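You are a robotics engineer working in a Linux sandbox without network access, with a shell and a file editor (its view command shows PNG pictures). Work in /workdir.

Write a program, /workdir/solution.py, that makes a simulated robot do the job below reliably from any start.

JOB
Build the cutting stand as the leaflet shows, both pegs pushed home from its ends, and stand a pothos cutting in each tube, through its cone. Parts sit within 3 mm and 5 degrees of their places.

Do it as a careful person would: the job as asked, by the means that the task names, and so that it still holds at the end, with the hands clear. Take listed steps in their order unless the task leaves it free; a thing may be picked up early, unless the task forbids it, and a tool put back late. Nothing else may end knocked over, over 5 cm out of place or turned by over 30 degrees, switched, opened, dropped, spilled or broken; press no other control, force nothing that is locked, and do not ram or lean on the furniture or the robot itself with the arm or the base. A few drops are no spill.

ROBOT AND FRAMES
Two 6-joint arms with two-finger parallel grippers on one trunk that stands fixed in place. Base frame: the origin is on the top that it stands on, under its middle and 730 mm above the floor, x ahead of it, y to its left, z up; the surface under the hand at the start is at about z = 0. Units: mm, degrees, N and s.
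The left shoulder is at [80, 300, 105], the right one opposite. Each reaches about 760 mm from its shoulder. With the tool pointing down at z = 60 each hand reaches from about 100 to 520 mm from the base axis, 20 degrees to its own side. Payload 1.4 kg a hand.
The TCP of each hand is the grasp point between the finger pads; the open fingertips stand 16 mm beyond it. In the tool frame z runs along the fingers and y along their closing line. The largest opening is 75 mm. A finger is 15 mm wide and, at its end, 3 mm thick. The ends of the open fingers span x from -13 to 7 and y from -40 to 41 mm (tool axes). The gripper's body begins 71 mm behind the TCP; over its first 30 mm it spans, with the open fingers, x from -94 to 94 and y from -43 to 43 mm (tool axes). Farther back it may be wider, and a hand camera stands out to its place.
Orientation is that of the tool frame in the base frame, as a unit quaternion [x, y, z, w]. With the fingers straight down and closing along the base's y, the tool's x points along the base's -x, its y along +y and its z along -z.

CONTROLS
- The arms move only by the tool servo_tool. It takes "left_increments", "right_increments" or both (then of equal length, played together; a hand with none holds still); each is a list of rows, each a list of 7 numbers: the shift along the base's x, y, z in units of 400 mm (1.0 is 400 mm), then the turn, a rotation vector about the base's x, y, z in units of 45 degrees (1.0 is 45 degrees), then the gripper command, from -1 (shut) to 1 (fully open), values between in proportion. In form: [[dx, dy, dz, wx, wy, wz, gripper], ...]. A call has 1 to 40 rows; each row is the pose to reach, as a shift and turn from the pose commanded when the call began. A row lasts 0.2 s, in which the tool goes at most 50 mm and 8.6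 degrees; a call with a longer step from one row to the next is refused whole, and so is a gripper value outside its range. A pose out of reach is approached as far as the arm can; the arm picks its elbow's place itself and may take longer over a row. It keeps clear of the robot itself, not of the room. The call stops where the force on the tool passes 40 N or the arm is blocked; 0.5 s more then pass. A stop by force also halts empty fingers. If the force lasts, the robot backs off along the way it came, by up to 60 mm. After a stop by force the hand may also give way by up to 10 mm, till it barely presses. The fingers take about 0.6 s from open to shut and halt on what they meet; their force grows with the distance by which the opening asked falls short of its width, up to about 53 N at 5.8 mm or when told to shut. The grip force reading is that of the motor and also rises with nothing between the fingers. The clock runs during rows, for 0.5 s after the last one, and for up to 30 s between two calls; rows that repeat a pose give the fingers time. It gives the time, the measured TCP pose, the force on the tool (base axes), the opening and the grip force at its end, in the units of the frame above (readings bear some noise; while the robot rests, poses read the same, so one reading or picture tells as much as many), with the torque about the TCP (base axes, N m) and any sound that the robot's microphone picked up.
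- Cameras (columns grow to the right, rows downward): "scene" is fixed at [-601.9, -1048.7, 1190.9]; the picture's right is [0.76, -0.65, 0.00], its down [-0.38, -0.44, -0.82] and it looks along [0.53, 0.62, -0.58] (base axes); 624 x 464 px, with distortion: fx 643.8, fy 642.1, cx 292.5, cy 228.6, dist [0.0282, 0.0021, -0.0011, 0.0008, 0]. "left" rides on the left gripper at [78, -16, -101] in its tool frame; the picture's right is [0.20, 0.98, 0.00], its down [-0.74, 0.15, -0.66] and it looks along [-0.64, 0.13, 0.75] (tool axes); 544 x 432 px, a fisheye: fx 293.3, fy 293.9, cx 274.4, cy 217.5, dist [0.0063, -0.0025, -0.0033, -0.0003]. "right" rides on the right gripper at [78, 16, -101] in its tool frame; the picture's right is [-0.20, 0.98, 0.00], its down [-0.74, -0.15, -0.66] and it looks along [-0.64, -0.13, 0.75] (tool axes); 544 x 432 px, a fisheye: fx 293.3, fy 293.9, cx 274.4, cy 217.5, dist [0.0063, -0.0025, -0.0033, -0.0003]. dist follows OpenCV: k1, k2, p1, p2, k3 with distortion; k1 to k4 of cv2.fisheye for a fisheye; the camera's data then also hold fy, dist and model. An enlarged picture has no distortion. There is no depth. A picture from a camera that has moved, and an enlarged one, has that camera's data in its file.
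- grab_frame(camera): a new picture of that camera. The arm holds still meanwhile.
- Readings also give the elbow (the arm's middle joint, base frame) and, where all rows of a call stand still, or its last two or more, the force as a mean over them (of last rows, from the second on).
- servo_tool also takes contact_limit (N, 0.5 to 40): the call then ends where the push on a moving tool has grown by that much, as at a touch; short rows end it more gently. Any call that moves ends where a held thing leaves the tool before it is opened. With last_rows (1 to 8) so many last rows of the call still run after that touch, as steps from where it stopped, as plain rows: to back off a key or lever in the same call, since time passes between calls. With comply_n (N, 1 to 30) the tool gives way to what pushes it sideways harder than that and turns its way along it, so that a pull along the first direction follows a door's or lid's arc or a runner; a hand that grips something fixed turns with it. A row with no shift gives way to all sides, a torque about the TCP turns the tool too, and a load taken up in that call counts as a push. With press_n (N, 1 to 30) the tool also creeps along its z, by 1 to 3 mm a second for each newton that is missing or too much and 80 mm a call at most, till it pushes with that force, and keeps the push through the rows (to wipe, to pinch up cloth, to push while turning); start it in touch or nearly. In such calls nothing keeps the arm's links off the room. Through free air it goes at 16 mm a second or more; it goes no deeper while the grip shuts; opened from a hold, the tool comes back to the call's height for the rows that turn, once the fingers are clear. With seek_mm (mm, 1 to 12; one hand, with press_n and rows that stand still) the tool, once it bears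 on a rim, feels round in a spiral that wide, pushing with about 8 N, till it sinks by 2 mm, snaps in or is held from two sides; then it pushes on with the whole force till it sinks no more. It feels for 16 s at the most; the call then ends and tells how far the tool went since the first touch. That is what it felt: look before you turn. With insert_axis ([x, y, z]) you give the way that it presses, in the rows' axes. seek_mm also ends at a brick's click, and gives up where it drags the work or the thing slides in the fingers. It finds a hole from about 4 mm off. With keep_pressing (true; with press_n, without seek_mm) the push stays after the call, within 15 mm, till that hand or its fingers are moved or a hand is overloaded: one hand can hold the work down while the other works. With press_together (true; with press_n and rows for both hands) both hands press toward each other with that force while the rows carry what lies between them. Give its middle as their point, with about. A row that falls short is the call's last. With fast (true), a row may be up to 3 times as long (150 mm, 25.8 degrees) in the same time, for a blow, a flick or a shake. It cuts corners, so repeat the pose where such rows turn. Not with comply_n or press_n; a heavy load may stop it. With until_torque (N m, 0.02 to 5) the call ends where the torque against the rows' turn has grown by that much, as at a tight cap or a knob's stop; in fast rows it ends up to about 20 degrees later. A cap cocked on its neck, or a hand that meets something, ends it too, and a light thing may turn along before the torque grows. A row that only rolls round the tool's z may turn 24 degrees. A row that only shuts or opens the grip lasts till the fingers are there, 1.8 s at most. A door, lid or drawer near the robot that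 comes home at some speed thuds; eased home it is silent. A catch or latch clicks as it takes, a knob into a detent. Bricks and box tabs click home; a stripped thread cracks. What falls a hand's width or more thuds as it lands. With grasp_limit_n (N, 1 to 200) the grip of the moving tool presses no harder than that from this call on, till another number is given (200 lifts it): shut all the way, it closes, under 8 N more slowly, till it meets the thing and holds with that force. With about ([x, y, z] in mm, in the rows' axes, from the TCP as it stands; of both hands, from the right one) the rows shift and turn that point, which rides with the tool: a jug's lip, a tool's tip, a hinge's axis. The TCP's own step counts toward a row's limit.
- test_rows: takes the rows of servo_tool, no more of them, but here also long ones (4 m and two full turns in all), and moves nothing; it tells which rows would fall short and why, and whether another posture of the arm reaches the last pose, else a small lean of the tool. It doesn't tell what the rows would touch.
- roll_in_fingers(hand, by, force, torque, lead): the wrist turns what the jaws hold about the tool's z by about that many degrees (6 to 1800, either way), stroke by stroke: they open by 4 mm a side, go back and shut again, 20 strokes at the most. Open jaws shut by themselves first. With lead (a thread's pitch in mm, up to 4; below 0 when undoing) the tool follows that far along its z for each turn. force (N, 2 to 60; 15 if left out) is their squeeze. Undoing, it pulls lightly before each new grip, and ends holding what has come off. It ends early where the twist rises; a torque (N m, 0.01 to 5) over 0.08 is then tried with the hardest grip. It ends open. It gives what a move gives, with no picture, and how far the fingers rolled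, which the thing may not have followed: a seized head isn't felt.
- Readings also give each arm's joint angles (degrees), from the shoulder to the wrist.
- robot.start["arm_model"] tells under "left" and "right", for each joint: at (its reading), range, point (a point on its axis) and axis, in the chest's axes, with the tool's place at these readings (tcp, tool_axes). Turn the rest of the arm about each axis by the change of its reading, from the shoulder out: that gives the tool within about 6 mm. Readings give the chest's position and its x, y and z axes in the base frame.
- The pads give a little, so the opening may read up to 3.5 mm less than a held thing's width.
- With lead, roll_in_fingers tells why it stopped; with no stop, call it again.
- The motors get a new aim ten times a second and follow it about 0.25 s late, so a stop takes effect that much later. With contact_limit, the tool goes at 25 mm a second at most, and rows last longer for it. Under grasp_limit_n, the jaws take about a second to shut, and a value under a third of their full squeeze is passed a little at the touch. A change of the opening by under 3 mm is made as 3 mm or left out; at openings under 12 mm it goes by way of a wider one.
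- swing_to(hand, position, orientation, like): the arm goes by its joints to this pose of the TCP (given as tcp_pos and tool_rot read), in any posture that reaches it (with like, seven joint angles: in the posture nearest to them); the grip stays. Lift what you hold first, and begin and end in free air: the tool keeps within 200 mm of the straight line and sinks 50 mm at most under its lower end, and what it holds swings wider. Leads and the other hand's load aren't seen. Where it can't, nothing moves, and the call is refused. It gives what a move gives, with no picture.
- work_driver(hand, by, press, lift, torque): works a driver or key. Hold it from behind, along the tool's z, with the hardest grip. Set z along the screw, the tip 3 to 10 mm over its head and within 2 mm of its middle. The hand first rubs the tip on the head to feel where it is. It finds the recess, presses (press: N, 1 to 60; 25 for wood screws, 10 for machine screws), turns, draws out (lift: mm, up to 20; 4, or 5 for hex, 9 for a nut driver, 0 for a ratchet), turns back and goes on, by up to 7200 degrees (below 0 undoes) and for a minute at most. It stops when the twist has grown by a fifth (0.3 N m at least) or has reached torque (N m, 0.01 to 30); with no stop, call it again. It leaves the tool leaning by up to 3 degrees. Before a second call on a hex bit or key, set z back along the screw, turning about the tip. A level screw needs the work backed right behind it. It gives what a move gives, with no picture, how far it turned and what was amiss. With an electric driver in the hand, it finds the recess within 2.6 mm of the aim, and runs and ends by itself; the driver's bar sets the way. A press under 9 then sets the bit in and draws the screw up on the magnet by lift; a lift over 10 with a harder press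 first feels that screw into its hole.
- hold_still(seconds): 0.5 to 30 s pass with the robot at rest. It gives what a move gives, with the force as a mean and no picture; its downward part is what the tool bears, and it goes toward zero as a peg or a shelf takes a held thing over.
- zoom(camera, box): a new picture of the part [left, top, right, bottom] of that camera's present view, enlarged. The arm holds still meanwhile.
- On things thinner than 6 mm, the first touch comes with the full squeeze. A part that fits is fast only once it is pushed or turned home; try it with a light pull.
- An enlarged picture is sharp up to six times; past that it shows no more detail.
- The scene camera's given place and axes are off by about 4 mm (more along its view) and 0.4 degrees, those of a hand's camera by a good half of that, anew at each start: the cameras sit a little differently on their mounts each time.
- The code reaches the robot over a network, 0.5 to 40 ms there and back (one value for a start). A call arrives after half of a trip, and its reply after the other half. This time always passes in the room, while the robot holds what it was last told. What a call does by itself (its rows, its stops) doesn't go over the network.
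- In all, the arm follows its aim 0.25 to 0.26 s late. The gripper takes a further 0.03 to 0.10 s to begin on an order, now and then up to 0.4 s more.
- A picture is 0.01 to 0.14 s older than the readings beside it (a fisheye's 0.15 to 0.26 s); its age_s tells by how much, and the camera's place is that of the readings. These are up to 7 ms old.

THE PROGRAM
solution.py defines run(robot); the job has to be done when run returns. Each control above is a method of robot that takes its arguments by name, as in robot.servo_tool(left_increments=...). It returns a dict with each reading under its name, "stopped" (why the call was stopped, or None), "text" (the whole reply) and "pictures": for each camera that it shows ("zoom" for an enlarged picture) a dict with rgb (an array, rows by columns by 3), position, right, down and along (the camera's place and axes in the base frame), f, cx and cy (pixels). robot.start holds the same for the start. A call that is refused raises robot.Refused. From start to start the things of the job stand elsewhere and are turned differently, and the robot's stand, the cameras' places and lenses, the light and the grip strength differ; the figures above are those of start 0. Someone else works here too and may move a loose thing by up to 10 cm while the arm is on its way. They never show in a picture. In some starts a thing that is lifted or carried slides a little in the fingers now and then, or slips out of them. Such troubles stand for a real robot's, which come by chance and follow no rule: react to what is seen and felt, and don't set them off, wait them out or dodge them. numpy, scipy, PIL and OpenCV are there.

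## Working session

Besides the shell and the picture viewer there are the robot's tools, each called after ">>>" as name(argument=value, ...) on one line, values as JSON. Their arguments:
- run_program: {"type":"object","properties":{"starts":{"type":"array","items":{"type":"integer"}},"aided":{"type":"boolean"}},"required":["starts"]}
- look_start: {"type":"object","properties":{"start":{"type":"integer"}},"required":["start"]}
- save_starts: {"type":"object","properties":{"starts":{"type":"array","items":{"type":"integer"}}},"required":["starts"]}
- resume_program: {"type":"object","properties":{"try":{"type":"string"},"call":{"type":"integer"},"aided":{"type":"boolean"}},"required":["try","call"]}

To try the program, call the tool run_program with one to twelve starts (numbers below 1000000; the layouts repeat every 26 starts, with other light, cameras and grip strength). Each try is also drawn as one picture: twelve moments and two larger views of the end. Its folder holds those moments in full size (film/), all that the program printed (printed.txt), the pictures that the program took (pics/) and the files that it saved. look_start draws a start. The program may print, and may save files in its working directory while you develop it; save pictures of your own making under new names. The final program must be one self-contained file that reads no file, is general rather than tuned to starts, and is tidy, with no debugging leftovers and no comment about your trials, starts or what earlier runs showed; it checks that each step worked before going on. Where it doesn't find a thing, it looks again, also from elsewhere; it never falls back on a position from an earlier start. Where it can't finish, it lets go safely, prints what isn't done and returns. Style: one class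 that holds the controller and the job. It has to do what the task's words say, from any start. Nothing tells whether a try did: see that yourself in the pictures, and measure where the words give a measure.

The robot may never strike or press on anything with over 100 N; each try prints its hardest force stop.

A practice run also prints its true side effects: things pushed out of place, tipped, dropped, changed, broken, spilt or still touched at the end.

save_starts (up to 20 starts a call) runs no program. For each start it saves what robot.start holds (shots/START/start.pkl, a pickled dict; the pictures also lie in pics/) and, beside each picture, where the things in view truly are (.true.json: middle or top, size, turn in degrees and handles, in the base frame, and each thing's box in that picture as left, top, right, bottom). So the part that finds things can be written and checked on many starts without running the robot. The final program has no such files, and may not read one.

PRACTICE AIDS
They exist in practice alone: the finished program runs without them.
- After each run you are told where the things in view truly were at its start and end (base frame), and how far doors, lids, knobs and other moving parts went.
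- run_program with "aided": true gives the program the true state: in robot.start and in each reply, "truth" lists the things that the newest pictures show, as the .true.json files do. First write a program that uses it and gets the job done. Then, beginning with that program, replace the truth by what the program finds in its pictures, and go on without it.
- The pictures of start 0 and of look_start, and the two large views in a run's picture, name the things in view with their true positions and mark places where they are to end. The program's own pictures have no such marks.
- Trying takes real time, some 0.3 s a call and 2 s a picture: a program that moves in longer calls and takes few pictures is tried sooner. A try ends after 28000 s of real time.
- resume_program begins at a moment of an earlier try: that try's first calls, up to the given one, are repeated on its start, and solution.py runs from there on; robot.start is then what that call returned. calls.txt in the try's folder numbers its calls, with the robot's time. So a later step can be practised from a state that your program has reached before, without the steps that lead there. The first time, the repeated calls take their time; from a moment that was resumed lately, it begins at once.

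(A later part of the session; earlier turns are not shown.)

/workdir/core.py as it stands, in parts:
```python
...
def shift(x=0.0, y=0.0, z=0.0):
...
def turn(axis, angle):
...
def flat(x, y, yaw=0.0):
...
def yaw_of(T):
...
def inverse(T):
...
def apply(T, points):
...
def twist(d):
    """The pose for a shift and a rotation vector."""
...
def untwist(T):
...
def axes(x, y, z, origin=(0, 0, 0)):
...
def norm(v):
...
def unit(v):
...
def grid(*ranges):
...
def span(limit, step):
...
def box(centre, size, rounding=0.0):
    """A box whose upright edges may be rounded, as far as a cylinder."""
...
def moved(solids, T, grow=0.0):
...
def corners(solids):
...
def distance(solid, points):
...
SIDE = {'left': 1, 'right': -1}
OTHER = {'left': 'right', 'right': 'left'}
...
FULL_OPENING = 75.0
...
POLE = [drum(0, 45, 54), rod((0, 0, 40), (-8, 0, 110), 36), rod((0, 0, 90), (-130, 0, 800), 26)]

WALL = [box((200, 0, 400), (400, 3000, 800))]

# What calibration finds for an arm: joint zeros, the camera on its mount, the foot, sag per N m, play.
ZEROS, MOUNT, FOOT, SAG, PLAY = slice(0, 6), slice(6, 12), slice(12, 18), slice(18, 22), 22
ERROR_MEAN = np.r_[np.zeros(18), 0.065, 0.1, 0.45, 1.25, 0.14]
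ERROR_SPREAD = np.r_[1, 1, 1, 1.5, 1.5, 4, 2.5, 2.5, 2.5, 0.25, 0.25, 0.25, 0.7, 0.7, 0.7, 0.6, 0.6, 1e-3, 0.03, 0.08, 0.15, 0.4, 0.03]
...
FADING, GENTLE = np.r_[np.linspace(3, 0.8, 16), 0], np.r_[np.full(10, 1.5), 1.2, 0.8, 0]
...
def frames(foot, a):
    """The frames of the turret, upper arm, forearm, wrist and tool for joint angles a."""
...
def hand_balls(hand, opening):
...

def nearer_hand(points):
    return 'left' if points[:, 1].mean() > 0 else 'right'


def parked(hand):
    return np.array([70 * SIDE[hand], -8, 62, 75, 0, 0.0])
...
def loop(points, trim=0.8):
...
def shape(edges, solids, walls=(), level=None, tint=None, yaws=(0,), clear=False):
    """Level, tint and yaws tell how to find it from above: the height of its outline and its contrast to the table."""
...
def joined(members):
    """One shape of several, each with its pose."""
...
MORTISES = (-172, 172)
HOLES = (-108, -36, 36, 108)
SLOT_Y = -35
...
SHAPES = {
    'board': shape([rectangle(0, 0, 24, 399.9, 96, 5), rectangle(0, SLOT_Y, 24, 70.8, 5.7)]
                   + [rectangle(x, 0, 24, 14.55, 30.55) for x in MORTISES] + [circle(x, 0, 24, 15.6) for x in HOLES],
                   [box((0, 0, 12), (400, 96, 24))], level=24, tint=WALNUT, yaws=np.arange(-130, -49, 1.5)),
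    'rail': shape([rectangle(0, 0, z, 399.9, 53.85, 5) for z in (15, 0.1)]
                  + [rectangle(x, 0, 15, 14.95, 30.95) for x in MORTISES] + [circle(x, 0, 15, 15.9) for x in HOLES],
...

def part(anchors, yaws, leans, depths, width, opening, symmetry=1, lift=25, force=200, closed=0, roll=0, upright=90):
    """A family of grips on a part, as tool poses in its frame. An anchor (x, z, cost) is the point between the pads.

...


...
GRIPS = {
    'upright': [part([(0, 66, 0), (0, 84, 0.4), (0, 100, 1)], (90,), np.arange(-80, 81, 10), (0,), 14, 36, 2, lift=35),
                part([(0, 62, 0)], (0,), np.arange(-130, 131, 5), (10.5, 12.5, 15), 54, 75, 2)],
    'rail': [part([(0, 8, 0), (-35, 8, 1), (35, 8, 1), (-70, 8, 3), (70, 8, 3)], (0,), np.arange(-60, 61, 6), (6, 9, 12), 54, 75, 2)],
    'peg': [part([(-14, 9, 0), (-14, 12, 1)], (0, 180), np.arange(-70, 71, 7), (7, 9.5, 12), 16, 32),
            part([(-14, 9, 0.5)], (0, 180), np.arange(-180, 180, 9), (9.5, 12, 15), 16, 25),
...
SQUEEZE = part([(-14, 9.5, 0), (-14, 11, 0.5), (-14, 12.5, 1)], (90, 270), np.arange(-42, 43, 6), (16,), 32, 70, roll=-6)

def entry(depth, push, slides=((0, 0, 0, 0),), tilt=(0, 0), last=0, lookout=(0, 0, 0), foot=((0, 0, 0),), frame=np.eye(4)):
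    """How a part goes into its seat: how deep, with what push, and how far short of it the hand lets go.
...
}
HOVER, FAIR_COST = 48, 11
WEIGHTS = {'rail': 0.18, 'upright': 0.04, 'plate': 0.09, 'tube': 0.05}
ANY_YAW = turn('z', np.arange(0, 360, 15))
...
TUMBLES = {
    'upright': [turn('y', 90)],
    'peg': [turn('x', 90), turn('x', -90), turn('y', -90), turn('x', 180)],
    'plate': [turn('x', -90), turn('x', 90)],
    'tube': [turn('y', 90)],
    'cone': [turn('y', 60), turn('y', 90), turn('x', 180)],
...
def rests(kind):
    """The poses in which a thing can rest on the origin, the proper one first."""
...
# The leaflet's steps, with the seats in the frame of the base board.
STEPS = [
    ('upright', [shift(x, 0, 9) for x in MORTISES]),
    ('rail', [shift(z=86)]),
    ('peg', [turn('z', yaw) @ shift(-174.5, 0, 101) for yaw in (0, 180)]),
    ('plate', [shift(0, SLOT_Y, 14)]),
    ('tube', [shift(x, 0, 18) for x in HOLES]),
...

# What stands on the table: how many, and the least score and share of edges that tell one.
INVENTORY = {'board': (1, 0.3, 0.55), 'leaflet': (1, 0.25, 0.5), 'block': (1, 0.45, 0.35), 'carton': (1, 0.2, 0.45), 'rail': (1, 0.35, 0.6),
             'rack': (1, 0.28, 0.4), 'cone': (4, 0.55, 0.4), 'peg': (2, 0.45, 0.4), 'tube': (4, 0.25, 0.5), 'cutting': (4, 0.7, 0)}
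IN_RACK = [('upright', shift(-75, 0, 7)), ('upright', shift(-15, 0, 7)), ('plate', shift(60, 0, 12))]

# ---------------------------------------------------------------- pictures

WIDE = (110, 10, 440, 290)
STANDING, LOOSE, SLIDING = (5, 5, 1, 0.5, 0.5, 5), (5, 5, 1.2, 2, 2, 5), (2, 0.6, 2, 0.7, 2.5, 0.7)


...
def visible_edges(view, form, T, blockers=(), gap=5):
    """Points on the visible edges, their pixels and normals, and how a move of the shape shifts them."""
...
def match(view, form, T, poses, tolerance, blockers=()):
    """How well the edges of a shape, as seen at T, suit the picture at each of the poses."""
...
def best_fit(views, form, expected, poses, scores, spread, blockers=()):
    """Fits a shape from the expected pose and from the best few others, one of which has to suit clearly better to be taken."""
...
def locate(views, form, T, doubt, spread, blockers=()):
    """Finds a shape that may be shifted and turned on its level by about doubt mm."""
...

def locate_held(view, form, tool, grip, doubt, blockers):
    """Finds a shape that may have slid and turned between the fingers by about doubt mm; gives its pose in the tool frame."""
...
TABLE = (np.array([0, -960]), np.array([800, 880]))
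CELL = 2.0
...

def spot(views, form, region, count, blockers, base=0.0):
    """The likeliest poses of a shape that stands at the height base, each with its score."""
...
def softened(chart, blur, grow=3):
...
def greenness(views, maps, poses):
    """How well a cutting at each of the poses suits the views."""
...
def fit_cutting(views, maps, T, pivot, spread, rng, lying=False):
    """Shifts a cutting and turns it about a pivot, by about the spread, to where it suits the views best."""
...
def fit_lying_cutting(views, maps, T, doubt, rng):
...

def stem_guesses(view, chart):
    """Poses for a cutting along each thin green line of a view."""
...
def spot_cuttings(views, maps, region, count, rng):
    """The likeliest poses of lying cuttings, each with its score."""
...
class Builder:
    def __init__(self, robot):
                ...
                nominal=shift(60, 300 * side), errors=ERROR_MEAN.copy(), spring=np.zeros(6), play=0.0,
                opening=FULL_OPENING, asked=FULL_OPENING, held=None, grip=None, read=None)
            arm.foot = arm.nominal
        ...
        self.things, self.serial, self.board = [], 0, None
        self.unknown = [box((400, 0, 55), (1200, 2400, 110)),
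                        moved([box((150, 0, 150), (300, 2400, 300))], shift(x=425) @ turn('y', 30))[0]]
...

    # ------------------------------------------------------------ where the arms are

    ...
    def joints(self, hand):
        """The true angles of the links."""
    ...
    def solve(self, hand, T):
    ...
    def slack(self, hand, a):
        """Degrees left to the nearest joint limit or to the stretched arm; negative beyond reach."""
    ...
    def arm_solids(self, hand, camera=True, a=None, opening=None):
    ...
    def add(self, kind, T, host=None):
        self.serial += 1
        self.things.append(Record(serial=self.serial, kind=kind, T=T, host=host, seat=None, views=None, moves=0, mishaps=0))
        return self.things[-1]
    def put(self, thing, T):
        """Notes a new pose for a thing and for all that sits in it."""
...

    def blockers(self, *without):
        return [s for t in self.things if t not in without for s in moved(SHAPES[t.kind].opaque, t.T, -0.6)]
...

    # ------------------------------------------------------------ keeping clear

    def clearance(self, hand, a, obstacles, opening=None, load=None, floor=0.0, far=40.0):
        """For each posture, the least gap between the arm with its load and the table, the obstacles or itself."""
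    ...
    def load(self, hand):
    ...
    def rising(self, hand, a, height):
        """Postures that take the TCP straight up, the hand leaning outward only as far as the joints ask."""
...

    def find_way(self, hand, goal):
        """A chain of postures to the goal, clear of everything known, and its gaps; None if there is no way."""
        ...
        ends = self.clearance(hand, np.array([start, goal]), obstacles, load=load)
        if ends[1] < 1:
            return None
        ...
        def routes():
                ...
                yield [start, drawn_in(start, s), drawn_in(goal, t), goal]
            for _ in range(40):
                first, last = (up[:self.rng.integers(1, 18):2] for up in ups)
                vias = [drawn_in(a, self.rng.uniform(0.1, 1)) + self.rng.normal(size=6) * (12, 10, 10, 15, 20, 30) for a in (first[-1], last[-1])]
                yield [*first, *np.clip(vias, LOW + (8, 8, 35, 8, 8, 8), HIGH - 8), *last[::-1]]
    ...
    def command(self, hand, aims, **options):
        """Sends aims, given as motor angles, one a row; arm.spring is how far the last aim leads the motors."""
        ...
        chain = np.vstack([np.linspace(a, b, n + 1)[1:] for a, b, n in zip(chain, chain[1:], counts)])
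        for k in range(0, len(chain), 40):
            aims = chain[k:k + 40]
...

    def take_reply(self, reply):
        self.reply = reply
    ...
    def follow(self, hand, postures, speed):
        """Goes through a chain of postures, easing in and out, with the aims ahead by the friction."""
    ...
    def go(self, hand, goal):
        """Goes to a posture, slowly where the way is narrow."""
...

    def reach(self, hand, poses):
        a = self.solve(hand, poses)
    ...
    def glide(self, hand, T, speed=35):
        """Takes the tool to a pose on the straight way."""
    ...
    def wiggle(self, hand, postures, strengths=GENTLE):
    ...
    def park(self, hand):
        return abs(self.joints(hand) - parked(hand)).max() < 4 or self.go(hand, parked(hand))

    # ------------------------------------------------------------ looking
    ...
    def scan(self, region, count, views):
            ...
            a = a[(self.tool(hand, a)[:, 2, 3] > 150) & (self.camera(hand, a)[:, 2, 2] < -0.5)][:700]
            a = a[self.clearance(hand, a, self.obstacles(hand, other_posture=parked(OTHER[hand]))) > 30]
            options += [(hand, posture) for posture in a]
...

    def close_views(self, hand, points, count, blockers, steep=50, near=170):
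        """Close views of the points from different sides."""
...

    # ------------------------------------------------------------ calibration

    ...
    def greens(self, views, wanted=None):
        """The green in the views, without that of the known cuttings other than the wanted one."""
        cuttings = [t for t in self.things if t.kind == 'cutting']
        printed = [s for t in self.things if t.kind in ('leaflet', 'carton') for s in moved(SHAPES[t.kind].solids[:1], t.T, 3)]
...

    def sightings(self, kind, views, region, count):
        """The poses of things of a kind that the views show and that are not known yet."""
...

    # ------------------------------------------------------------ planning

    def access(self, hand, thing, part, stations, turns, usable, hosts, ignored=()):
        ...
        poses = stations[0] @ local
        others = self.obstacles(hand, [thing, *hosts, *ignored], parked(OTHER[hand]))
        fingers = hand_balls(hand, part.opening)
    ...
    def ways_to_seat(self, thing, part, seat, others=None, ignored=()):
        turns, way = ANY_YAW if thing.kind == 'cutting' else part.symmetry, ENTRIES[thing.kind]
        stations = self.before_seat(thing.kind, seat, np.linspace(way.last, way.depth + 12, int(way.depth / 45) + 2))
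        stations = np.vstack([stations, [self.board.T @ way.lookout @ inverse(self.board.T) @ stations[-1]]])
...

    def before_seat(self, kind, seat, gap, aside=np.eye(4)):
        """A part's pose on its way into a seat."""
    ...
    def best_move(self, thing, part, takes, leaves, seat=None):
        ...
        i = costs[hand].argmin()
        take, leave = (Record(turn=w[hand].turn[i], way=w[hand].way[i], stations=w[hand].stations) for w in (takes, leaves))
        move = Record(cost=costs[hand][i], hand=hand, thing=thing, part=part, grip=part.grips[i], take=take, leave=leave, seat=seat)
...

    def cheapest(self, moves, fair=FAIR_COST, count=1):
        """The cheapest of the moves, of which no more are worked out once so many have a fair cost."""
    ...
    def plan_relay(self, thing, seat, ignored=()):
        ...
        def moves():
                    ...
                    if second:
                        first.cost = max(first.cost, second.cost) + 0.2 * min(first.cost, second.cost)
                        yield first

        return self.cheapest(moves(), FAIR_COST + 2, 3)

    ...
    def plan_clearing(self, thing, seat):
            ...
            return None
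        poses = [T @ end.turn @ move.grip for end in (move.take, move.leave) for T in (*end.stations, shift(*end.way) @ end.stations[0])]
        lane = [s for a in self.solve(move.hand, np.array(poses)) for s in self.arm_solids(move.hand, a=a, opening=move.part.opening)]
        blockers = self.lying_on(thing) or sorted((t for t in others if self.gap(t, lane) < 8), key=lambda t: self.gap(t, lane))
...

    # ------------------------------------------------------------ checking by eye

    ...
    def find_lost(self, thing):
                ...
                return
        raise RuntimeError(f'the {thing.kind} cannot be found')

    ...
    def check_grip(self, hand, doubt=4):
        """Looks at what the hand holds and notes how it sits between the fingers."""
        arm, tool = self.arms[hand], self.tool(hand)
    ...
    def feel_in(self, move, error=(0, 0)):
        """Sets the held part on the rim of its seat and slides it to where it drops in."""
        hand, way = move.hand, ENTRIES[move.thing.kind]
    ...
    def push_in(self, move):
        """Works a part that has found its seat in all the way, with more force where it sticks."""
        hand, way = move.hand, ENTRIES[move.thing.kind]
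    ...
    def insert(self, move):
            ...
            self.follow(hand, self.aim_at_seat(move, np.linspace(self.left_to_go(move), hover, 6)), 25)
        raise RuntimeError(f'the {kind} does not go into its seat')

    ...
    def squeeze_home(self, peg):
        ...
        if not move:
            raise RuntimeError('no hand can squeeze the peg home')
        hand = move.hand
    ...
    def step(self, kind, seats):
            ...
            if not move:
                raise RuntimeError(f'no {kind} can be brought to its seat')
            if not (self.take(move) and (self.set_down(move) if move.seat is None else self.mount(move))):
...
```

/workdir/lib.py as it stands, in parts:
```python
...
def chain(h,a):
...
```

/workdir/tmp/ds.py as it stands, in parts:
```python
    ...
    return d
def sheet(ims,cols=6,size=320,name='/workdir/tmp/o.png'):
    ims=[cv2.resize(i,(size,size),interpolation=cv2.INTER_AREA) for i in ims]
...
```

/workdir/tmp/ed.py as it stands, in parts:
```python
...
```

```bash
cd /workdir; cp core.py tmp/core_v2.py; cat > tmp/e1.py <<'EOF'
import sys; sys.path.insert(0,'/workdir/tmp')
from ed import Ed
e=Ed()
# ---- entries
e.cut("def entry(depth", "HOVER, FAIR_COST", '''def entry(depth, push, slides=(), tilt=(0, 0), last=0, lookout=(0, 0, 0), foot=((0, 0, 0),), frame=np.eye(4), leeway=(2.5, 5)):
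    """How a part goes into its seat: how deep, with what push, and how far short of it the hand lets go.

    A tight fit is begun tilted, so that one corner dips in, and slides over the rim through points (x, y, push along x, push along y).
    The z of the frame is the way out. From the lookout, beside the way in, the hand measures both; the foot goes in first.
    It counts as seated where the pictures show its foot within the leeway, along the way and across it.
    """
    return Record(depth=depth, push=push, slides=np.array(slides, float), tilt=np.array(tilt, float), last=last,
                  lookout=shift(*lookout), foot=np.array(foot, float), frame=frame, leeway=leeway)


ENTRIES = {
    'upright': entry(15, 2.5, [(-2.5, -3.5, 0, 0), (2, -3.5, 2, 0), (0, -3.5, -0.8, 0), (0, -3.5, 0, 0), (0, 2, 0, 1.5)], (3, 3.5)),
    'rail': entry(36, 4.5, [(-2.5, -3.5, 0, 0), (6, -3.5, 2, 0), (-6, -3.5, -2, 0), (0, -3.5, 0, 0), (0, 5, 0, 2)], (0, -3.5),
                  foot=[(x, 0, 0) for x in MORTISES], leeway=(2.5, 6)),
    'peg': entry(27, 1.2, [(-2, 0, 0, 0), (2, 0, 2, 0), (0, 0, -0.8, 0)], (5, 0), 16, (0, 0, 10), [(22, 0, 4)],
                 axes((0, 1, 0), (0, 0, -1), (-1, 0, 0), (22, 0, 4)), (6, 5)),
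    'plate': entry(10, 2, [(-2, -3.5, 0, 0), (3.5, -3.5, 1, 0), (0.5, -3.5, 0.5, 0), (0.5, 3.5, 0.5, 1)], (5, 2.5),
                   lookout=(0, -20, 0), frame=turn('z', 90)),
    'tube': entry(83, 1.2, leeway=(3, 6)),
    'cone': entry(12, 1, leeway=(3, 5)),
    'cutting': entry(118, 0.2, last=2, foot=[(0, 0, 0), (0, 0, 92)], leeway=(12, 16)),
}
''')
e.cut("STEPS = [", "# What stands on the table", '''STEPS = {
    'upright': [shift(x, 0, 9) for x in MORTISES],
    'rail': [shift(z=86)],
    'peg': [turn('z', yaw) @ shift(-174.5, 0, 101) for yaw in (0, 180)],
    'plate': [shift(0, SLOT_Y, 14)],
    'tube': [shift(x, 0, 18) for x in HOLES],
    'cone': [shift(x, 0, 111) for x in HOLES],
    'cutting': [shift(x, 0, 23) for x in HOLES],
}

''')
e.rep('''STANDING, LOOSE, SLIDING = (5, 5, 1, 0.5, 0.5, 5), (5, 5, 1.2, 2, 2, 5), (2, 0.6, 2, 0.7, 2.5, 0.7)
''','''# How far a fit may stray from the expected pose, as a shift and a turn.
STANDING, LOOSE, FALLEN = (5, 5, 1, 0.5, 0.5, 5), (5, 5, 1.2, 2, 2, 5), (6, 6, 6, 10, 10, 10)
SLIDING, SEATED = (2, 0.6, 2, 0.7, 2.5, 0.7), (1.5, 1.5, 1.5, 1.5, 1.5, 1.5)
''')
e.rep('''WALL = [box((200, 0, 400), (400, 3000, 800))]
''','''WALL = [box((200, 0, 400), (400, 3000, 800))]
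# Where things may stand that have not been found: low ones anywhere, tall ones at the back.
LOW_THINGS = [box((400, 0, 55), (1200, 2400, 110))]
TALL_THINGS = moved([box((150, 0, 150), (300, 2400, 300))], shift(x=425) @ turn('y', 30))
''')
e.rep('''def locate_held(''','''def locate_along(views, form, T, way, blockers):
    """Finds a shape that is at T or may have stopped short of it by up to the way."""
    poses = shift(*np.outer(way, np.linspace(0, 1, int(norm(way) / 1.5) + 2))) @ T
    return best_fit(views, form, T, poses, sum(match(v, form, T, poses, 4, blockers) for v in views), SEATED, blockers)


def locate_held(''')
e.rep('''def spot(views, form''','''def from_above(form, rest):
    """A shape that has fallen over, reduced to its outline at half its height."""
    solids, offsets = moved(form.solids, rest), span(120, 1)
    level = apply(rest, form.edges[:, :3])[:, 2].max() / 2
    inside = np.min([distance(s, grid(offsets, offsets, (level,))) for s in solids], 0).reshape(len(offsets), -1) < 0.5
    contour = max(cv2.findContours(inside.T.astype(np.uint8), cv2.RETR_EXTERNAL, cv2.CHAIN_APPROX_NONE)[0], key=len)
    points = cv2.approxPolyDP(contour, 1.2, True)[:, 0] + offsets[0]
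    return shape([loop([(*p, level) for p in points], 0)], solids, level=level, tint=form.tint, yaws=np.arange(0, 360, 8))


def spot(views, form''')
e.rep('''def stem_guesses(''','''def fit_standing_cutting(views, maps, seat, rng):
    """Finds a cutting that leans in its cone, or has stopped short on its way in."""
    n, neck = 6000, shift(z=92)
    lean = twist(np.c_[rng.normal(0, 3, (n, 2)), rng.exponential(60, n) * (rng.random(n) < 0.3), rng.normal(0, 5, (n, 2)), np.zeros(n)])
    poses = seat @ neck @ lean @ turn('z', rng.uniform(0, 360, n)) @ inverse(neck)
    order = np.argsort(-greenness(views, [softened(m, 5) for m in maps], poses))[:3]
    return max((fit_cutting(views, maps, T, T @ neck, np.array([3, 3, 6, 3, 3, 15]), rng) for T in poses[order]), key=lambda result: result[1])


def stem_guesses(''')
# ---- builder state
e.rep("held=None, grip=None, read=None)","held=None, grip=None, move=None, read=None)")
e.cut("        self.unknown = [box((400","    # ------------------------------------------------------------ where the arms are",'''        self.room, self.searching = POLE + moved(WALL, shift(x=705)), False
        self.troubles = (RuntimeError, robot.Refused)

''')
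e.rep("views=None, moves=0, mishaps=0))","views=None, lost=False, moves=0, mishaps=0))")
e.cut("    def blockers(self","    # ------------------------------------------------------------ keeping clear",'''    def known(self, *without):
        return [t for t in self.things if not t.lost and t not in without]

    def blockers(self, *without):
        return [s for t in self.known(*without) for s in moved(SHAPES[t.kind].opaque, t.T, -0.6)]

    def other_arm(self, hand, parked_if_free):
        other = OTHER[hand]
        return self.arm_solids(other, a=parked(other) if parked_if_free and not self.arms[other].held else None)

    def obstacles(self, hand, without=(), other_parked=False):
        things = [t for t in self.things if t is not self.arms[hand].held and t not in without]
        unseen = LOW_THINGS * self.searching + TALL_THINGS * bool(self.missing('leaflet') or self.missing('carton'))
        return self.room + unseen + self.solids(things) + moved(self.other_arm(hand, other_parked), np.eye(4), 8)

''')
e.rep("self.obstacles(hand, other_posture=parked(OTHER[hand]))","self.obstacles(hand, other_parked=True)",3)
e.rep("self.obstacles(hand, [thing, *hosts, *ignored], parked(OTHER[hand]))","self.obstacles(hand, [thing, *hosts, *ignored], True)")
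e.rep('''    def find_way(self''','''    def escaping(self, hand, a, obstacles, load):
        """Postures that take the hand, step by step, to where it has the most room, and then up."""
        out, steps = [a], shift(*10 * unit(grid((-1, 0, 1), (-1, 0, 1), (1, 0.1))).T)
        for _ in range(10):
            options = self.solve(hand, steps @ self.tool(hand, out[-1]))
            options = options[self.slack(hand, options) >= min(2, self.slack(hand, a))]
            gaps = self.clearance(hand, options, obstacles, load=load)
            if not len(options) or gaps.max() > 35:
                break
            out.append(options[gaps.argmax()])
        return np.array(out[:-1] + list(self.rising(hand, out[-1], 80)))

    def find_way(self''')
e.rep("if ends[1] < 1:","if ends[1] < -3:")
e.rep('''            for _ in range(40):
                first, last = (up[:self.rng.integers(1, 18):2] for up in ups)
''','''            outs = [self.escaping(hand, a, obstacles, load) for a in (start, goal)]
            yield from ([*first, *last[::-1]] for first in (ups[0][:9], outs[0]) for last in (ups[1][:9], outs[1]))
            for _ in range(50):
                first, last = (up[:self.rng.integers(1, 18):2] if self.rng.random() < 0.5 else out for up, out in zip(ups, outs))
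''')
e.cut("        for k in range(0, len(chain), 40):","    def take_reply",'''        while len(chain):
            start, poses = frames(arm.nominal, arm.read + arm.spring)[-1], frames(arm.nominal, chain[:40])[-1]
            turns = untwist(poses @ inverse(start))[:, 3:]
            count = 1 + np.cumprod(norm(np.diff(turns, axis=0)) < 8.5).sum()
            rows = np.c_[(poses - start)[:, :3, 3] / 400, turns / 45, np.full(len(poses), 2 * arm.asked / FULL_OPENING - 1)]
            self.take_reply(self.robot.servo_tool(**{hand + '_increments': rows[:count].tolist()}, **options))
            stopped = self.reply['stopped']
            arm.spring, chain = np.zeros(6) if stopped else chain[count - 1] - arm.read, chain[count:]
            if arm.held and (arm.opening < 3 or 'left the tool' in (stopped or '')):
                self.lose(hand)
            if stopped:
                raise RuntimeError(f'the {hand} arm was stopped: {stopped}')

    def lose(self, hand):
        """Notes that a thing has left the hand, and where it is likely to have landed."""
        arm = self.arms[hand]
        thing, arm.held = arm.held, None
        below = [T for T in (arm.move.take.stations[0], arm.move.leave.stations[0] @ arm.move.turn) if norm((T - thing.T)[:2, 3]) < 20]
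        thing.T, thing.lost = below[0] if below else shift(z=-corners(self.solids([thing]))[:, 2].min()) @ thing.T, True
        thing.host = self.host_of(thing)
        self.set_fingers(hand, arm.move.part.opening)
        raise RuntimeError(f'the {thing.kind} slipped out of the {hand} hand')

''')
e.rep('''    def reach(self, hand, poses):''','''    def go_to(self, hand, T):
        if not (self.park(OTHER[hand]) and self.go(hand, self.reach(hand, T))):
            raise RuntimeError(f'the {hand} arm finds no free way')

    def reach(self, hand, poses):''')
e.rep('''        return abs(self.joints(hand) - parked(hand)).max() < 4 or self.go(hand, parked(hand))
''','''        """Takes a free hand out of the way."""
        return bool(self.arms[hand].held) or abs(self.joints(hand) - parked(hand)).max() < 4 or self.go(hand, parked(hand))

    def begin_search(self):
        """Lifts both hands, as far as the way up is free, and from now on keeps them above anything that may stand on the table."""
        for hand in SIDE if not self.searching else ():
            a = self.rising(hand, self.joints(hand), 200 - self.tool(hand)[2, 3])
            gaps = self.clearance(hand, a, self.obstacles(hand, [t for t in self.things if t.lost]))
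            a = a[1:np.cumprod(gaps >= min(gaps[0] - 2, 5)).sum()]
            if len(a):
                self.follow(hand, a, 80)
        self.searching = True
''')
e.cut("    def close_views(self","    # ------------------------------------------------------------ calibration",'''    def viewpoints(self, hand, points, count, blockers, steep):
        """Postures from which the hand's camera sees the points from close by and from different sides, and what the worst one costs."""
        arm, middle, n = self.arms[hand], points.mean(0), 12000
        uniform = self.rng.uniform
        eye = shift(*middle) @ turn('z', uniform(0, 360, n)) @ turn('y', uniform(0, 90, n)) @ shift(z=uniform(170, 430, n))
        C = eye @ turn('x', 180) @ turn('z', uniform(0, 360, n)) @ turn('x', uniform(-32, -5, n)) @ turn('y', uniform(-28, 28, n))
        a = self.solve(hand, C @ inverse(arm.mount @ twist(arm.errors[MOUNT])))
        sight = C[:, :3, 3] - middle
        cost = norm(sight) / 100 + abs(np.degrees(np.arcsin(unit(sight)[:, 2])) - steep) / 15 + abs(a - self.joints(hand)).max(1) / 100
        i = np.flatnonzero((self.slack(hand, a) > 4) & (self.tool(hand, a)[:, 2, 3] > 70 + 70 * self.searching))
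        i = i[np.argsort(cost[i])[:1200]]
        i = i[self.clearance(hand, a[i], self.obstacles(hand, other_parked=True)) > 30][:300]
        if len(i) < count:
            return list(a[i]), 99 - len(i)
        cost, chosen = cost[i] + 6 * (1 - self.in_sight(hand, a[i], points, blockers + POLE + self.other_arm(hand, True)).mean(1)), []
        for _ in range(count):
            worst = cost.min()
            chosen.append(i[cost.argmin()])
            cost = cost + 1.5 / (0.05 + norm(unit(sight[i]) - unit(sight[chosen[-1]]))) ** 1.5
        return list(a[chosen]), worst

    def close_views(self, points, count, blockers, steep=50):
        """Close views of the points, by the free hand that sees them best."""
        plans = {hand: self.viewpoints(hand, points, count, blockers, steep) for hand in SIDE if not self.arms[hand].held}
        hand = min(plans, key=lambda hand: plans[hand][1])
        views = [self.look(hand, points) for _ in self.tour(hand, plans[hand][0])]
        if not views:
            raise RuntimeError('no hand can look at that place')
        return views

''')
e.rep('''def nearer_hand(points):
    return 'left' if points[:, 1].mean() > 0 else 'right'


''','')
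e.rep("cuttings = [t for t in self.things if t.kind == 'cutting']","cuttings = [t for t in self.known() if t.kind == 'cutting']")
e.cut("    def sightings(self","    # ------------------------------------------------------------ planning",'''    def guesses(self, kind, views, region, count, rest=None, base=0.0):
        """Fits for things of a kind that the views may show and that are not known yet, the likeliest first."""
        if kind == 'cutting':
            yield from (Record(T=T, share=score - 0.2) for T, score in spot_cuttings(views, self.greens(views), region, count, self.rng))
            return
        form, blockers = SHAPES[kind], self.blockers()
        for T, score in spot(views, form if rest is None else from_above(form, rest), region, count + 4, blockers, base):
            T = T if rest is None else T @ rest
            middle = apply(T, form.solids[0].T[None, :3, 3])
            if score > INVENTORY[kind][1] * (1 if rest is None else 0.5) and all(distance(s, middle) > 2 for s in self.solids(self.known())):
                best = sorted(views, key=lambda v: -len(visible_edges(v, form, T, blockers)[0]))[:6]
                yield locate(best, form, T, 12 if kind in ('leaflet', 'carton') else 5, STANDING if rest is None else FALLEN, blockers)

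    def admit(self, kind, found):
        """Adds a thing that a fit has shown, after a closer look if the fit leaves doubt."""
        form, least = SHAPES[kind], INVENTORY[kind][2]
        if 0.6 * least < found.share < least:
            views = self.close_views(corners(moved(form.solids, found.T)), 3, self.blockers())
            if kind == 'cutting':
                T, score = fit_lying_cutting(views, self.greens(views), found.T, 5, self.rng)
                found = Record(T=T, share=score - 0.2)
            else:
                found = locate(views, form, found.T, 4, STANDING, self.blockers())
        if found.share > least:
            thing = self.add(kind, found.T)
            for content, offset in IN_RACK if kind == 'rack' else ():
                self.add(content, found.T @ offset, thing)

    def take_stock(self):
        """Looks over the table, from ever new sides, until nothing is missing."""
        self.begin_search()
        views = []
        for count in (30, 10, 10):
            views += self.scan(TABLE, count, views)
            for kind in filter(self.missing, SOUGHT):
                for found in self.guesses(kind, views, TABLE, self.missing(kind)):
                    self.admit(kind, found)
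                    if not self.missing(kind):
                        break
            if not any(map(self.missing, SOUGHT)):
                break
        self.room = POLE + moved(WALL, shift(x=max(705, corners(self.solids(self.things))[:, 0].max())))

    def survey(self):
        self.begin_search()
        self.board = self.add('board', self.calibrate(self.first_sight_of_board()))
        self.take_stock()

''')
e.cut("# What stands on the table","IN_RACK",'''# What stands on the table: how many, and the least score and share of edges that tell one.
INVENTORY = {'board': (1, 0.3, 0.55), 'leaflet': (1, 0.25, 0.5), 'block': (1, 0.45, 0.35), 'carton': (1, 0.2, 0.45), 'rail': (1, 0.35, 0.6),
             'rack': (1, 0.28, 0.4), 'cone': (4, 0.55, 0.4), 'peg': (2, 0.45, 0.4), 'tube': (4, 0.25, 0.5), 'cutting': (4, 0, 0.5),
             'upright': (2, 0.25, 0.5), 'plate': (1, 0.25, 0.5)}
SOUGHT = list(INVENTORY)[1:-2]
''')
# ---- planning
e.cut("        turns, way = ANY_YAW if thing.kind","        stations = self.before_seat",'''        turns, way = self.leaf_turns(seat) if thing.kind == 'cutting' else part.symmetry, ENTRIES[thing.kind]
''')
e.rep('''    def before_seat(self''','''    def leaf_turns(self, seat):
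        """The turns of a cutting in a seat that keep its leaf off the other seats and their leaves."""
        others = [apply(inverse(self.board.T) @ t.T, (0, 45, 205)) for t in self.things if t.kind == 'cutting' and t.seat is not None]
        others = np.array(others + [other[:3, 3] for other in STEPS['cutting'] if not np.array_equal(other, seat)])
        return ANY_YAW[norm(apply(seat @ ANY_YAW, (0, 55, 0))[:, None, :2] - others[:, :2]).min(1) > 42]

    def before_seat(self''')
e.cut("        take, leave = (Record(turn=w[hand]","    def cheapest",'''        if not np.isfinite(costs[hand][i]):
            return None
        take, leave = (Record(way=ways[hand].way[i], stations=ways[hand].stations) for ways in (takes, leaves))
        turned = takes[hand].turn[i]
        return Record(cost=costs[hand][i], hand=hand, thing=thing, part=part, seat=seat, take=take, leave=leave,
                      grip=turned @ part.grips[i], turn=leaves[hand].turn[i] @ inverse(turned))

''')
e.rep('''        poses = [T @ end.turn @ move.grip for end in (move.take, move.leave) for T in (*end.stations, shift(*end.way) @ end.stations[0])]
''','''        poses = [T @ grip for end, grip in ((move.take, move.grip), (move.leave, move.turn @ move.grip))
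                 for T in (*end.stations, shift(*end.way) @ end.stations[0])]
''')
e.rep("first.cost = max(first.cost, second.cost) + 0.2 * min(first.cost, second.cost)","first.cost = max(first.cost, second.cost) + 0.2 * min(first.cost, second.cost) + DETOUR")
e.rep("return self.cheapest(moves(), FAIR_COST + 2, 3)","return self.cheapest(moves(), FAIR_COST + DETOUR, 3)")
e.rep("HOVER, FAIR_COST = 48, 11","HOVER, FAIR_COST, DETOUR = 48, 11, 2")
e.cut("    # ------------------------------------------------------------ checking by eye",None,open('/workdir/tmp/tail.py').read())
e.rep("#CLASS\n","")
e.save()
EOF
cat > tmp/tail.py <<'EOF'
    # ------------------------------------------------------------ checking by eye

    def stand(self):
        return [self.board] + [t for t in self.things if t.seat is not None and t.kind != 'cutting']

    def free_seats(self, kind):
        return [seat for seat in STEPS[kind] if not any(t.kind == kind and np.array_equal(t.seat, seat) for t in self.things)]

    def nearest_seat(self, thing):
        return min(self.free_seats(thing.kind), key=lambda seat: norm((self.board.T @ seat - thing.T)[:3, 3]))

    def offset(self, thing, seat):
        """How far a part is short of a seat, and how far beside the way into it."""
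        way = ENTRIES[thing.kind]
        poses = inverse(self.board.T @ seat) @ thing.T @ GRIPS[thing.kind][0].symmetry
        off = min((apply(poses, way.foot) - way.foot) @ way.frame[:3, :3], key=lambda off: norm(off).max())
        return off[:, 2].max(), norm(off[:, :2]).max()

    def host_of(self, thing):
        """The board or the rack, if a part sticks in it."""
        if thing.kind in STEPS:
            way, (gap, aside) = ENTRIES[thing.kind], self.offset(thing, self.nearest_seat(thing))
            if -way.leeway[0] - 2 < gap < way.depth - 2 and aside < way.leeway[1] and thing.T[2, 2] > 0.95:
                return self.board
        return next((t for t in self.things if t.kind == 'rack' and t is not thing and distance(self.solids([t])[0], thing.T[None, :3, 3]) < -3), None)

    def note(self, thing, T):
        """Notes a measured pose, and whether a part has reached its seat; a peg has only once it has been squeezed home."""
        self.put(thing, T)
        thing.lost, thing.host = False, self.host_of(thing)
        if thing.host is self.board and thing.kind != 'peg':
            self.accept(thing)

    def accept(self, thing):
        seat = self.nearest_seat(thing)
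        if self.offset(thing, seat)[0] < ENTRIES[thing.kind].leeway[0]:
            thing.seat, thing.T = seat, thing.T if thing.kind == 'cutting' else self.board.T @ seat

    def round_seat(self, seat):
        """Points that span the stand near a seat."""
        top = corners(self.solids(self.stand()))[:, 2].max()
        return apply(self.board.T, grid(np.clip(seat[0, 3] + np.array([-110, 110]), -200, 200), (-48, 48), (24, top)))

    def sight(self, views, thing, T, doubt, spread=STANDING):
        """A fit for a thing that should be near T, together with what is fixed in it."""
        if thing.kind == 'cutting':
            maps = self.greens(views, thing)
            if thing.host is self.board:
                T, score = fit_standing_cutting(views, maps, self.board.T @ self.nearest_seat(thing), self.rng)
            else:
                T, score = fit_lying_cutting(views, maps, T, doubt, self.rng)
            return Record(T=T, share=score - 0.1)
        members = [thing] + [t for t in self.known() if t.host is thing and t.seat is not None and t.kind not in ('tube', 'cutting')]
        form = joined([(SHAPES[t.kind], inverse(thing.T) @ t.T) for t in members]) if members[1:] else SHAPES[thing.kind]
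        blockers = self.blockers(*members) + moved(self.solids([t for t in self.things if t.lost and t.host is thing]), np.eye(4), 2)
        if thing.host is self.board and spread is not FALLEN:
            way, seat = ENTRIES[thing.kind], self.nearest_seat(thing)
            found = locate_along(views, form, self.board.T @ seat, (self.board.T @ seat @ way.frame)[:3, 2] * way.depth, blockers)
        else:
            found = locate(views, form, T, doubt, LOOSE if thing.host and spread is STANDING else spread, blockers)
        found.share *= min(found.count / 25, 1)
        return found

    def find_stand(self, views, doubt=5):
        """Notes where exactly the stand stands, if the views show it."""
        found = self.sight(views, self.board, flat(*self.board.T[:2, 3], yaw_of(self.board.T)), doubt)
        seen = found.share > 0.5 and found.count > 60
        if seen:
            self.put(self.board, found.T)
        return seen

    def find_again(self, hand, thing):
        """Looks at a thing from where the hand is and notes where exactly it stands, if it is there."""
        if thing.host is self.board:
            self.find_stand([self.look(hand, self.round_seat(self.nearest_seat(thing)))])
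        view = self.look(hand, corners(self.solids([thing])), 18)
        if thing.kind == 'cutting':
            if thing.views:
                T = self.sight(thing.views + [view, view], thing, thing.T, 1.5).T
                thing.T = T @ turn('z', -untwist(inverse(thing.T) @ T)[5])
            return bool(thing.views) and greenness([view], self.greens([view], thing), thing.T[None])[0] > 0.4
        found = self.sight([view], thing, thing.T, 7)
        if found.share > 0.45:
            self.note(thing, found.T)
        return found.share > 0.45

    def look_closely(self, thing, poses):
        """Looks from several sides whether a thing is near one of the poses, and notes it there."""
        points, in_stand = corners(moved(SHAPES[thing.kind].solids, poses[0])), thing.host is self.board
        if in_stand:
            points = np.vstack([points, self.round_seat(self.nearest_seat(thing))[1::2]])
        views = self.close_views(points, 4 if thing.kind == 'cutting' else 3, self.blockers(thing), 35 if in_stand else 50)
        if in_stand:
            self.find_stand(views)
        fits = [self.sight(views, thing, T, 5 if thing.kind == 'cutting' else 12) for T in poses]
        best = max(fits, key=lambda found: found.share)
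        if thing.kind in STEPS and thing.kind != 'cutting' and best.share < 0.75:
            best = max([best] + [self.sight(views, thing, T, 12, FALLEN) for T in poses], key=lambda found: found.share - 0.1 * (found is not best))
        if best.share > (0.5 if thing.kind in STEPS else INVENTORY[thing.kind][2]):
            thing.views = views if thing.kind == 'cutting' else None
            self.note(thing, best.T)
        return not thing.lost

    def measured(self, thing):
        """Measures a lying cutting from close by, unless that has been done."""
        if thing.kind == 'cutting' and not thing.views:
            thing.lost = True
            if not self.look_closely(thing, [thing.T]):
                raise RuntimeError('a cutting is not where it was')
        return True

    def search(self, thing, views, region):
        """Looks closely at the places where the views may show a thing, standing or fallen over, on the table or on another thing."""
        tops = {round(SHAPES[t.kind].level + t.T[2, 3]) for t in self.known() if t.kind in ('board', 'rack', 'block', 'rail')
                and self.gap(thing, moved(self.solids([t]), shift(z=-t.T[2, 3]))) < 50}
        small = thing.kind in TUMBLES
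        guesses = [found for base in {0} | (tops if small else set()) for rest in [None] + rests(thing.kind)[1:]
                   for found in self.guesses(thing.kind, views, region, 1, rest, base) if found.share > 0.3]
        guesses = [found.T for found in sorted(guesses, key=lambda found: -found.share)]
        for _ in range(3):
            middles = [apply(T, SHAPES[thing.kind].solids[0].T[:3, 3]) for T in guesses]
            near = [norm(middle - middles[0]) < 35 for middle in middles]
            if guesses and self.look_closely(thing, [T for T, close in zip(guesses, near) if close][:5]):
                return True
            guesses = [T for T, close in zip(guesses, near) if not close]
        return False

    def find_lost(self, thing):
        """Looks for a thing that is not as expected: at its place, where its host has got to, round that place, then all over the table."""
        self.begin_search()
        if self.look_closely(thing, [thing.T]):
            return
        host, thing.host = thing.host, None
        if host:
            host.lost, before = True, host.T
            self.find_lost(host)
            thing.T = host.T @ inverse(before) @ thing.T
            if norm((host.T - before)[:3, 3]) > 6 and self.look_closely(thing, [thing.T]):
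                return
        body, views = corners(self.solids([thing]))[:, :2], []
        for reach, count in ((130, 7), (260, 9), (2000, 25), (2000, 15)):
            region = np.maximum(body.min(0) - reach, TABLE[0]) // CELL * CELL, np.minimum(body.max(0) + reach, TABLE[1])
            views += self.scan(region, count, views)
            if self.search(thing, views, region):
                return
        raise RuntimeError(f'the {thing.kind} cannot be found')

    def check_grip(self, hand, doubt=4, witnesses=()):
        """Looks at what the hand holds and notes how it sits between the fingers."""
        arm, tool = self.arms[hand], self.tool(hand)
        thing = arm.held
        views = list(witnesses) or [self.look(hand, corners(self.solids([thing])), 12)]
        if thing.kind == 'cutting':
            pivot = axes(np.cross(tool[:3, 1], thing.T[:3, 2]), tool[:3, 1], thing.T[:3, 2], tool[:3, 3])
            spread = np.array([3, 3, 4, 3, 6, 12] if witnesses else [1, 0.5, 4, 0.5, doubt, 12])
            T, score = fit_cutting(views, self.greens(views, thing), thing.T, pivot, spread, self.rng)
            grip, seen = inverse(tool) @ T, score > 0.45
        else:
            if witnesses:
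                found = locate(views, SHAPES[thing.kind], thing.T, doubt, SEATED, self.blockers(thing))
                found.T = inverse(tool) @ found.T
            else:
                found = locate_held(views[0], SHAPES[thing.kind], tool, arm.grip, doubt, self.blockers(thing))
            grip, seen = found.T, found.share > 0.45 and found.count > 25
        if seen:
            arm.grip, thing.T = grip, tool @ grip
        return seen

    def sight_seat(self, move):
        """Measures the held part and the stand; where the hand's own camera cannot see both, the other hand's does."""
        hand, kind, way = move.hand, move.thing.kind, ENTRIES[move.thing.kind]
        lookout = self.board.T @ way.lookout @ inverse(self.board.T) @ self.tool(hand, self.aim_at_seat(move, way.depth + 12))
        self.go_to(hand, lookout)
        self.settle(hand, lookout, tries=1)
        gripped = self.check_grip(hand, 6) or self.check_grip(hand, 14)
        if gripped and kind not in ('rail', 'cutting') and self.find_stand([self.look(hand, self.round_seat(move.seat))]):
            return
        points = np.vstack([corners(self.solids([move.thing])), self.round_seat(move.seat)[1::2]])
        views = self.close_views(points, 3, self.blockers(move.thing, *self.stand()), 35)
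        self.park(OTHER[hand])
        if not self.find_stand(views):
            self.board.lost = True
            raise RuntimeError('the stand is not where it was')
        if not (self.check_grip(hand, 6, views) or gripped):
            raise RuntimeError(f'the {kind} cannot be seen in the hand')

    # ------------------------------------------------------------ handling

    def hover(self, move, T):
        """Brings the open hand to where it begins its way to a grip at T."""
        self.set_fingers(move.hand, move.part.opening)
        self.go_to(move.hand, shift(*move.take.way) @ T)
        self.settle(move.hand, shift(*move.take.way) @ T, tries=1)

    def close_in(self, move, T):
        """Takes the open fingers round a thing; fingertips that belong on the table are set down on it."""
        hand, way = move.hand, unit(move.take.way)
        lowest = apply(T, hand_balls(hand, move.part.opening)[:, :3])[:, 2].min()
        for back, tolerance in ((20, 1.2), (7 if lowest < 2 else 0, 1.0)):
            self.glide(hand, shift(*back * way) @ T, 30)
            self.settle(hand, shift(*back * way) @ T, tolerance, tries=3)
        if lowest < 2:
            self.glide(hand, shift(z=-lowest - 2) @ T, 12)

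    def holds(self, move):
        opening = self.arms[move.hand].opening
        return max(move.part.width - 4.5, move.part.closed + 0.15) < opening < move.part.width + 2.5

    def take(self, move):
        hand, thing, part, arm = move.hand, move.thing, move.part, self.arms[move.hand]
        self.hover(move, thing.T @ move.grip)
        if not self.find_again(hand, thing):
            thing.lost = True
            raise RuntimeError(f'the {thing.kind} is not where it was')
        if thing.seat is not None:
            return
        thing.lost = True
        self.close_in(move, thing.T @ move.grip)
        self.set_fingers(hand, part.closed, grasp_limit_n=part.force)
        if not self.holds(move):
            self.let_go(hand, part.opening, move.take.way)
            raise RuntimeError(f'the fingers missed the {thing.kind}')
        off = untwist(inverse(self.tool(hand)) @ thing.T @ move.grip) * (1, 0, 1, 0, 1, 0)
        arm.held, arm.move, arm.grip = thing, move, twist(off) @ inverse(move.grip)
        thing.host, thing.views, thing.lost = None, None, False
        self.glide(hand, move.take.stations[-1] @ inverse(move.take.stations[0]) @ self.tool(hand))
        if not (self.check_grip(hand) or self.check_grip(hand, 12) or self.holds(move)):
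            self.lose(hand)

    def let_go(self, hand, opening, way):
        self.arms[hand].held = None
        self.command(hand, np.tile(self.arms[hand].read, (2, 1)))
        self.set_fingers(hand, opening)
        self.glide(hand, shift(*way) @ self.tool(hand))
        self.settle(hand, self.tool(hand), tries=1)

    def release(self, move, T):
        """Lets go of a thing that should now rest at T, and looks whether it does."""
        thing = move.thing
        thing.T, thing.lost, thing.host = T, True, None if move.seat is None else self.board
        self.let_go(move.hand, move.part.opening, move.leave.way)
        if thing.kind != 'cutting':
            self.find_again(move.hand, thing)
            thing.lost |= move.seat is not None and thing.seat is None and thing.kind != 'peg'

    def to_tool(self, move):
        """The tool's pose in the frame of the place that the held thing is to take; a cutting may take it with any roll."""
        T = move.turn @ inverse(self.arms[move.hand].grip)
        return turn('z', -untwist(T @ inverse(move.turn @ move.grip))[5]) @ T if move.thing.kind == 'cutting' else T

    def set_down(self, move):
        hand, place = move.hand, move.leave.stations[0]
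        self.go_to(hand, move.leave.stations[-1] @ self.to_tool(move))
        self.check_grip(hand)
        T = place @ self.to_tool(move)
        self.glide(hand, shift(z=12) @ T)
        self.settle(hand, shift(z=12) @ T, 2)
        self.glide(hand, shift(z=-2) @ T, 15)
        move.thing.moves += 1
        self.release(move, place @ move.turn)

    def put_away(self, hand):
        """Sets down a thing that could not be brought to where it was meant to go; if nowhere else, then where it came from."""
        arm = self.arms[hand]
        move, thing = arm.move, arm.held
        self.back_out(move)
        part = Record(**{**vars(move.part), 'grips': move.grip[None], 'cost': np.zeros(1), 'symmetry': np.eye(4)[None]})
        takes = {h: Record(cost=np.array([0 if h == hand else np.inf]), turn=np.eye(4)[None], way=[move.take.way], stations=move.take.stations)
                 for h in SIDE}
        thing.T = move.take.stations[0].copy()
        arm.move = self.places_for(thing, part, takes) or Record(**{**vars(move), 'leave': move.take, 'turn': np.eye(4), 'seat': None})
        self.set_down(arm.move)

    # ------------------------------------------------------------ fitting

    def aim_at_seat(self, move, gap, x=0.0, y=0.0, tilt=0.0, push_x=0.0, push_y=0.0, push=0.0):
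        """The postures for the held part so far short of its seat, with its foot so far aside, so tilted and so pushed.

        x and y run away from the wrist. A part that is deep in its hole swings about the rim.
        """
        kind, way, to_tool = move.thing.kind, ENTRIES[move.thing.kind], self.to_tool(move)
        sx, sy = np.where((inverse(way.frame) @ move.turn @ move.grip)[:2, 2] < 0, -1, 1)
        swing = np.degrees((way.depth - gap > 45) / np.maximum(way.depth - gap, 1))
        aside = shift(sx * x, sy * y) @ turn('y', sx * (way.tilt[0] * tilt - swing * x)) @ turn('x', sy * (swing * y - way.tilt[1] * tilt))
        force = np.stack(np.broadcast_arrays(sx * push_x, sy * push_y, -push), -1) @ (self.board.T @ move.seat @ way.frame)[:3, :3].T
        poses = self.before_seat(kind, move.seat, gap, aside) @ to_tool
        return self.pressing(move.hand, poses, apply(inverse(to_tool), way.foot).mean(0), force)

    def left_to_go(self, move):
        return self.offset(move.thing, move.seat)[0]

    def line_up(self, move, *aim):
        """Brings the held part, in free air, exactly before its seat."""
        self.follow(move.hand, self.aim_at_seat(move, *np.transpose([aim])), 40)
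        foot = apply(inverse(self.to_tool(move)), ENTRIES[move.thing.kind].foot)
        self.settle(move.hand, self.tool(move.hand, self.aim_at_seat(move, *aim)), 1.2, foot)

    def feel_in(self, move, error):
        """Sets the held part on the rim of its seat and slides it to where it drops in."""
        hand, way = move.hand, ENTRIES[move.thing.kind]
        rim, (x, y) = way.depth, way.slides[0, :2] + error
        self.line_up(move, rim + 10, x, y, 1)
        path = [(rim + 10, x, y, 1, 0, 0, 0), (rim - 1, x, y, 1, 0, 0, 0)]
        for gap, (dx, dy, push_x, push_y) in zip(np.linspace(rim - 1, rim - 3, len(way.slides)), way.slides):
            path.append((gap, dx + error[0], dy + error[1], 1, push_x, push_y, way.push))
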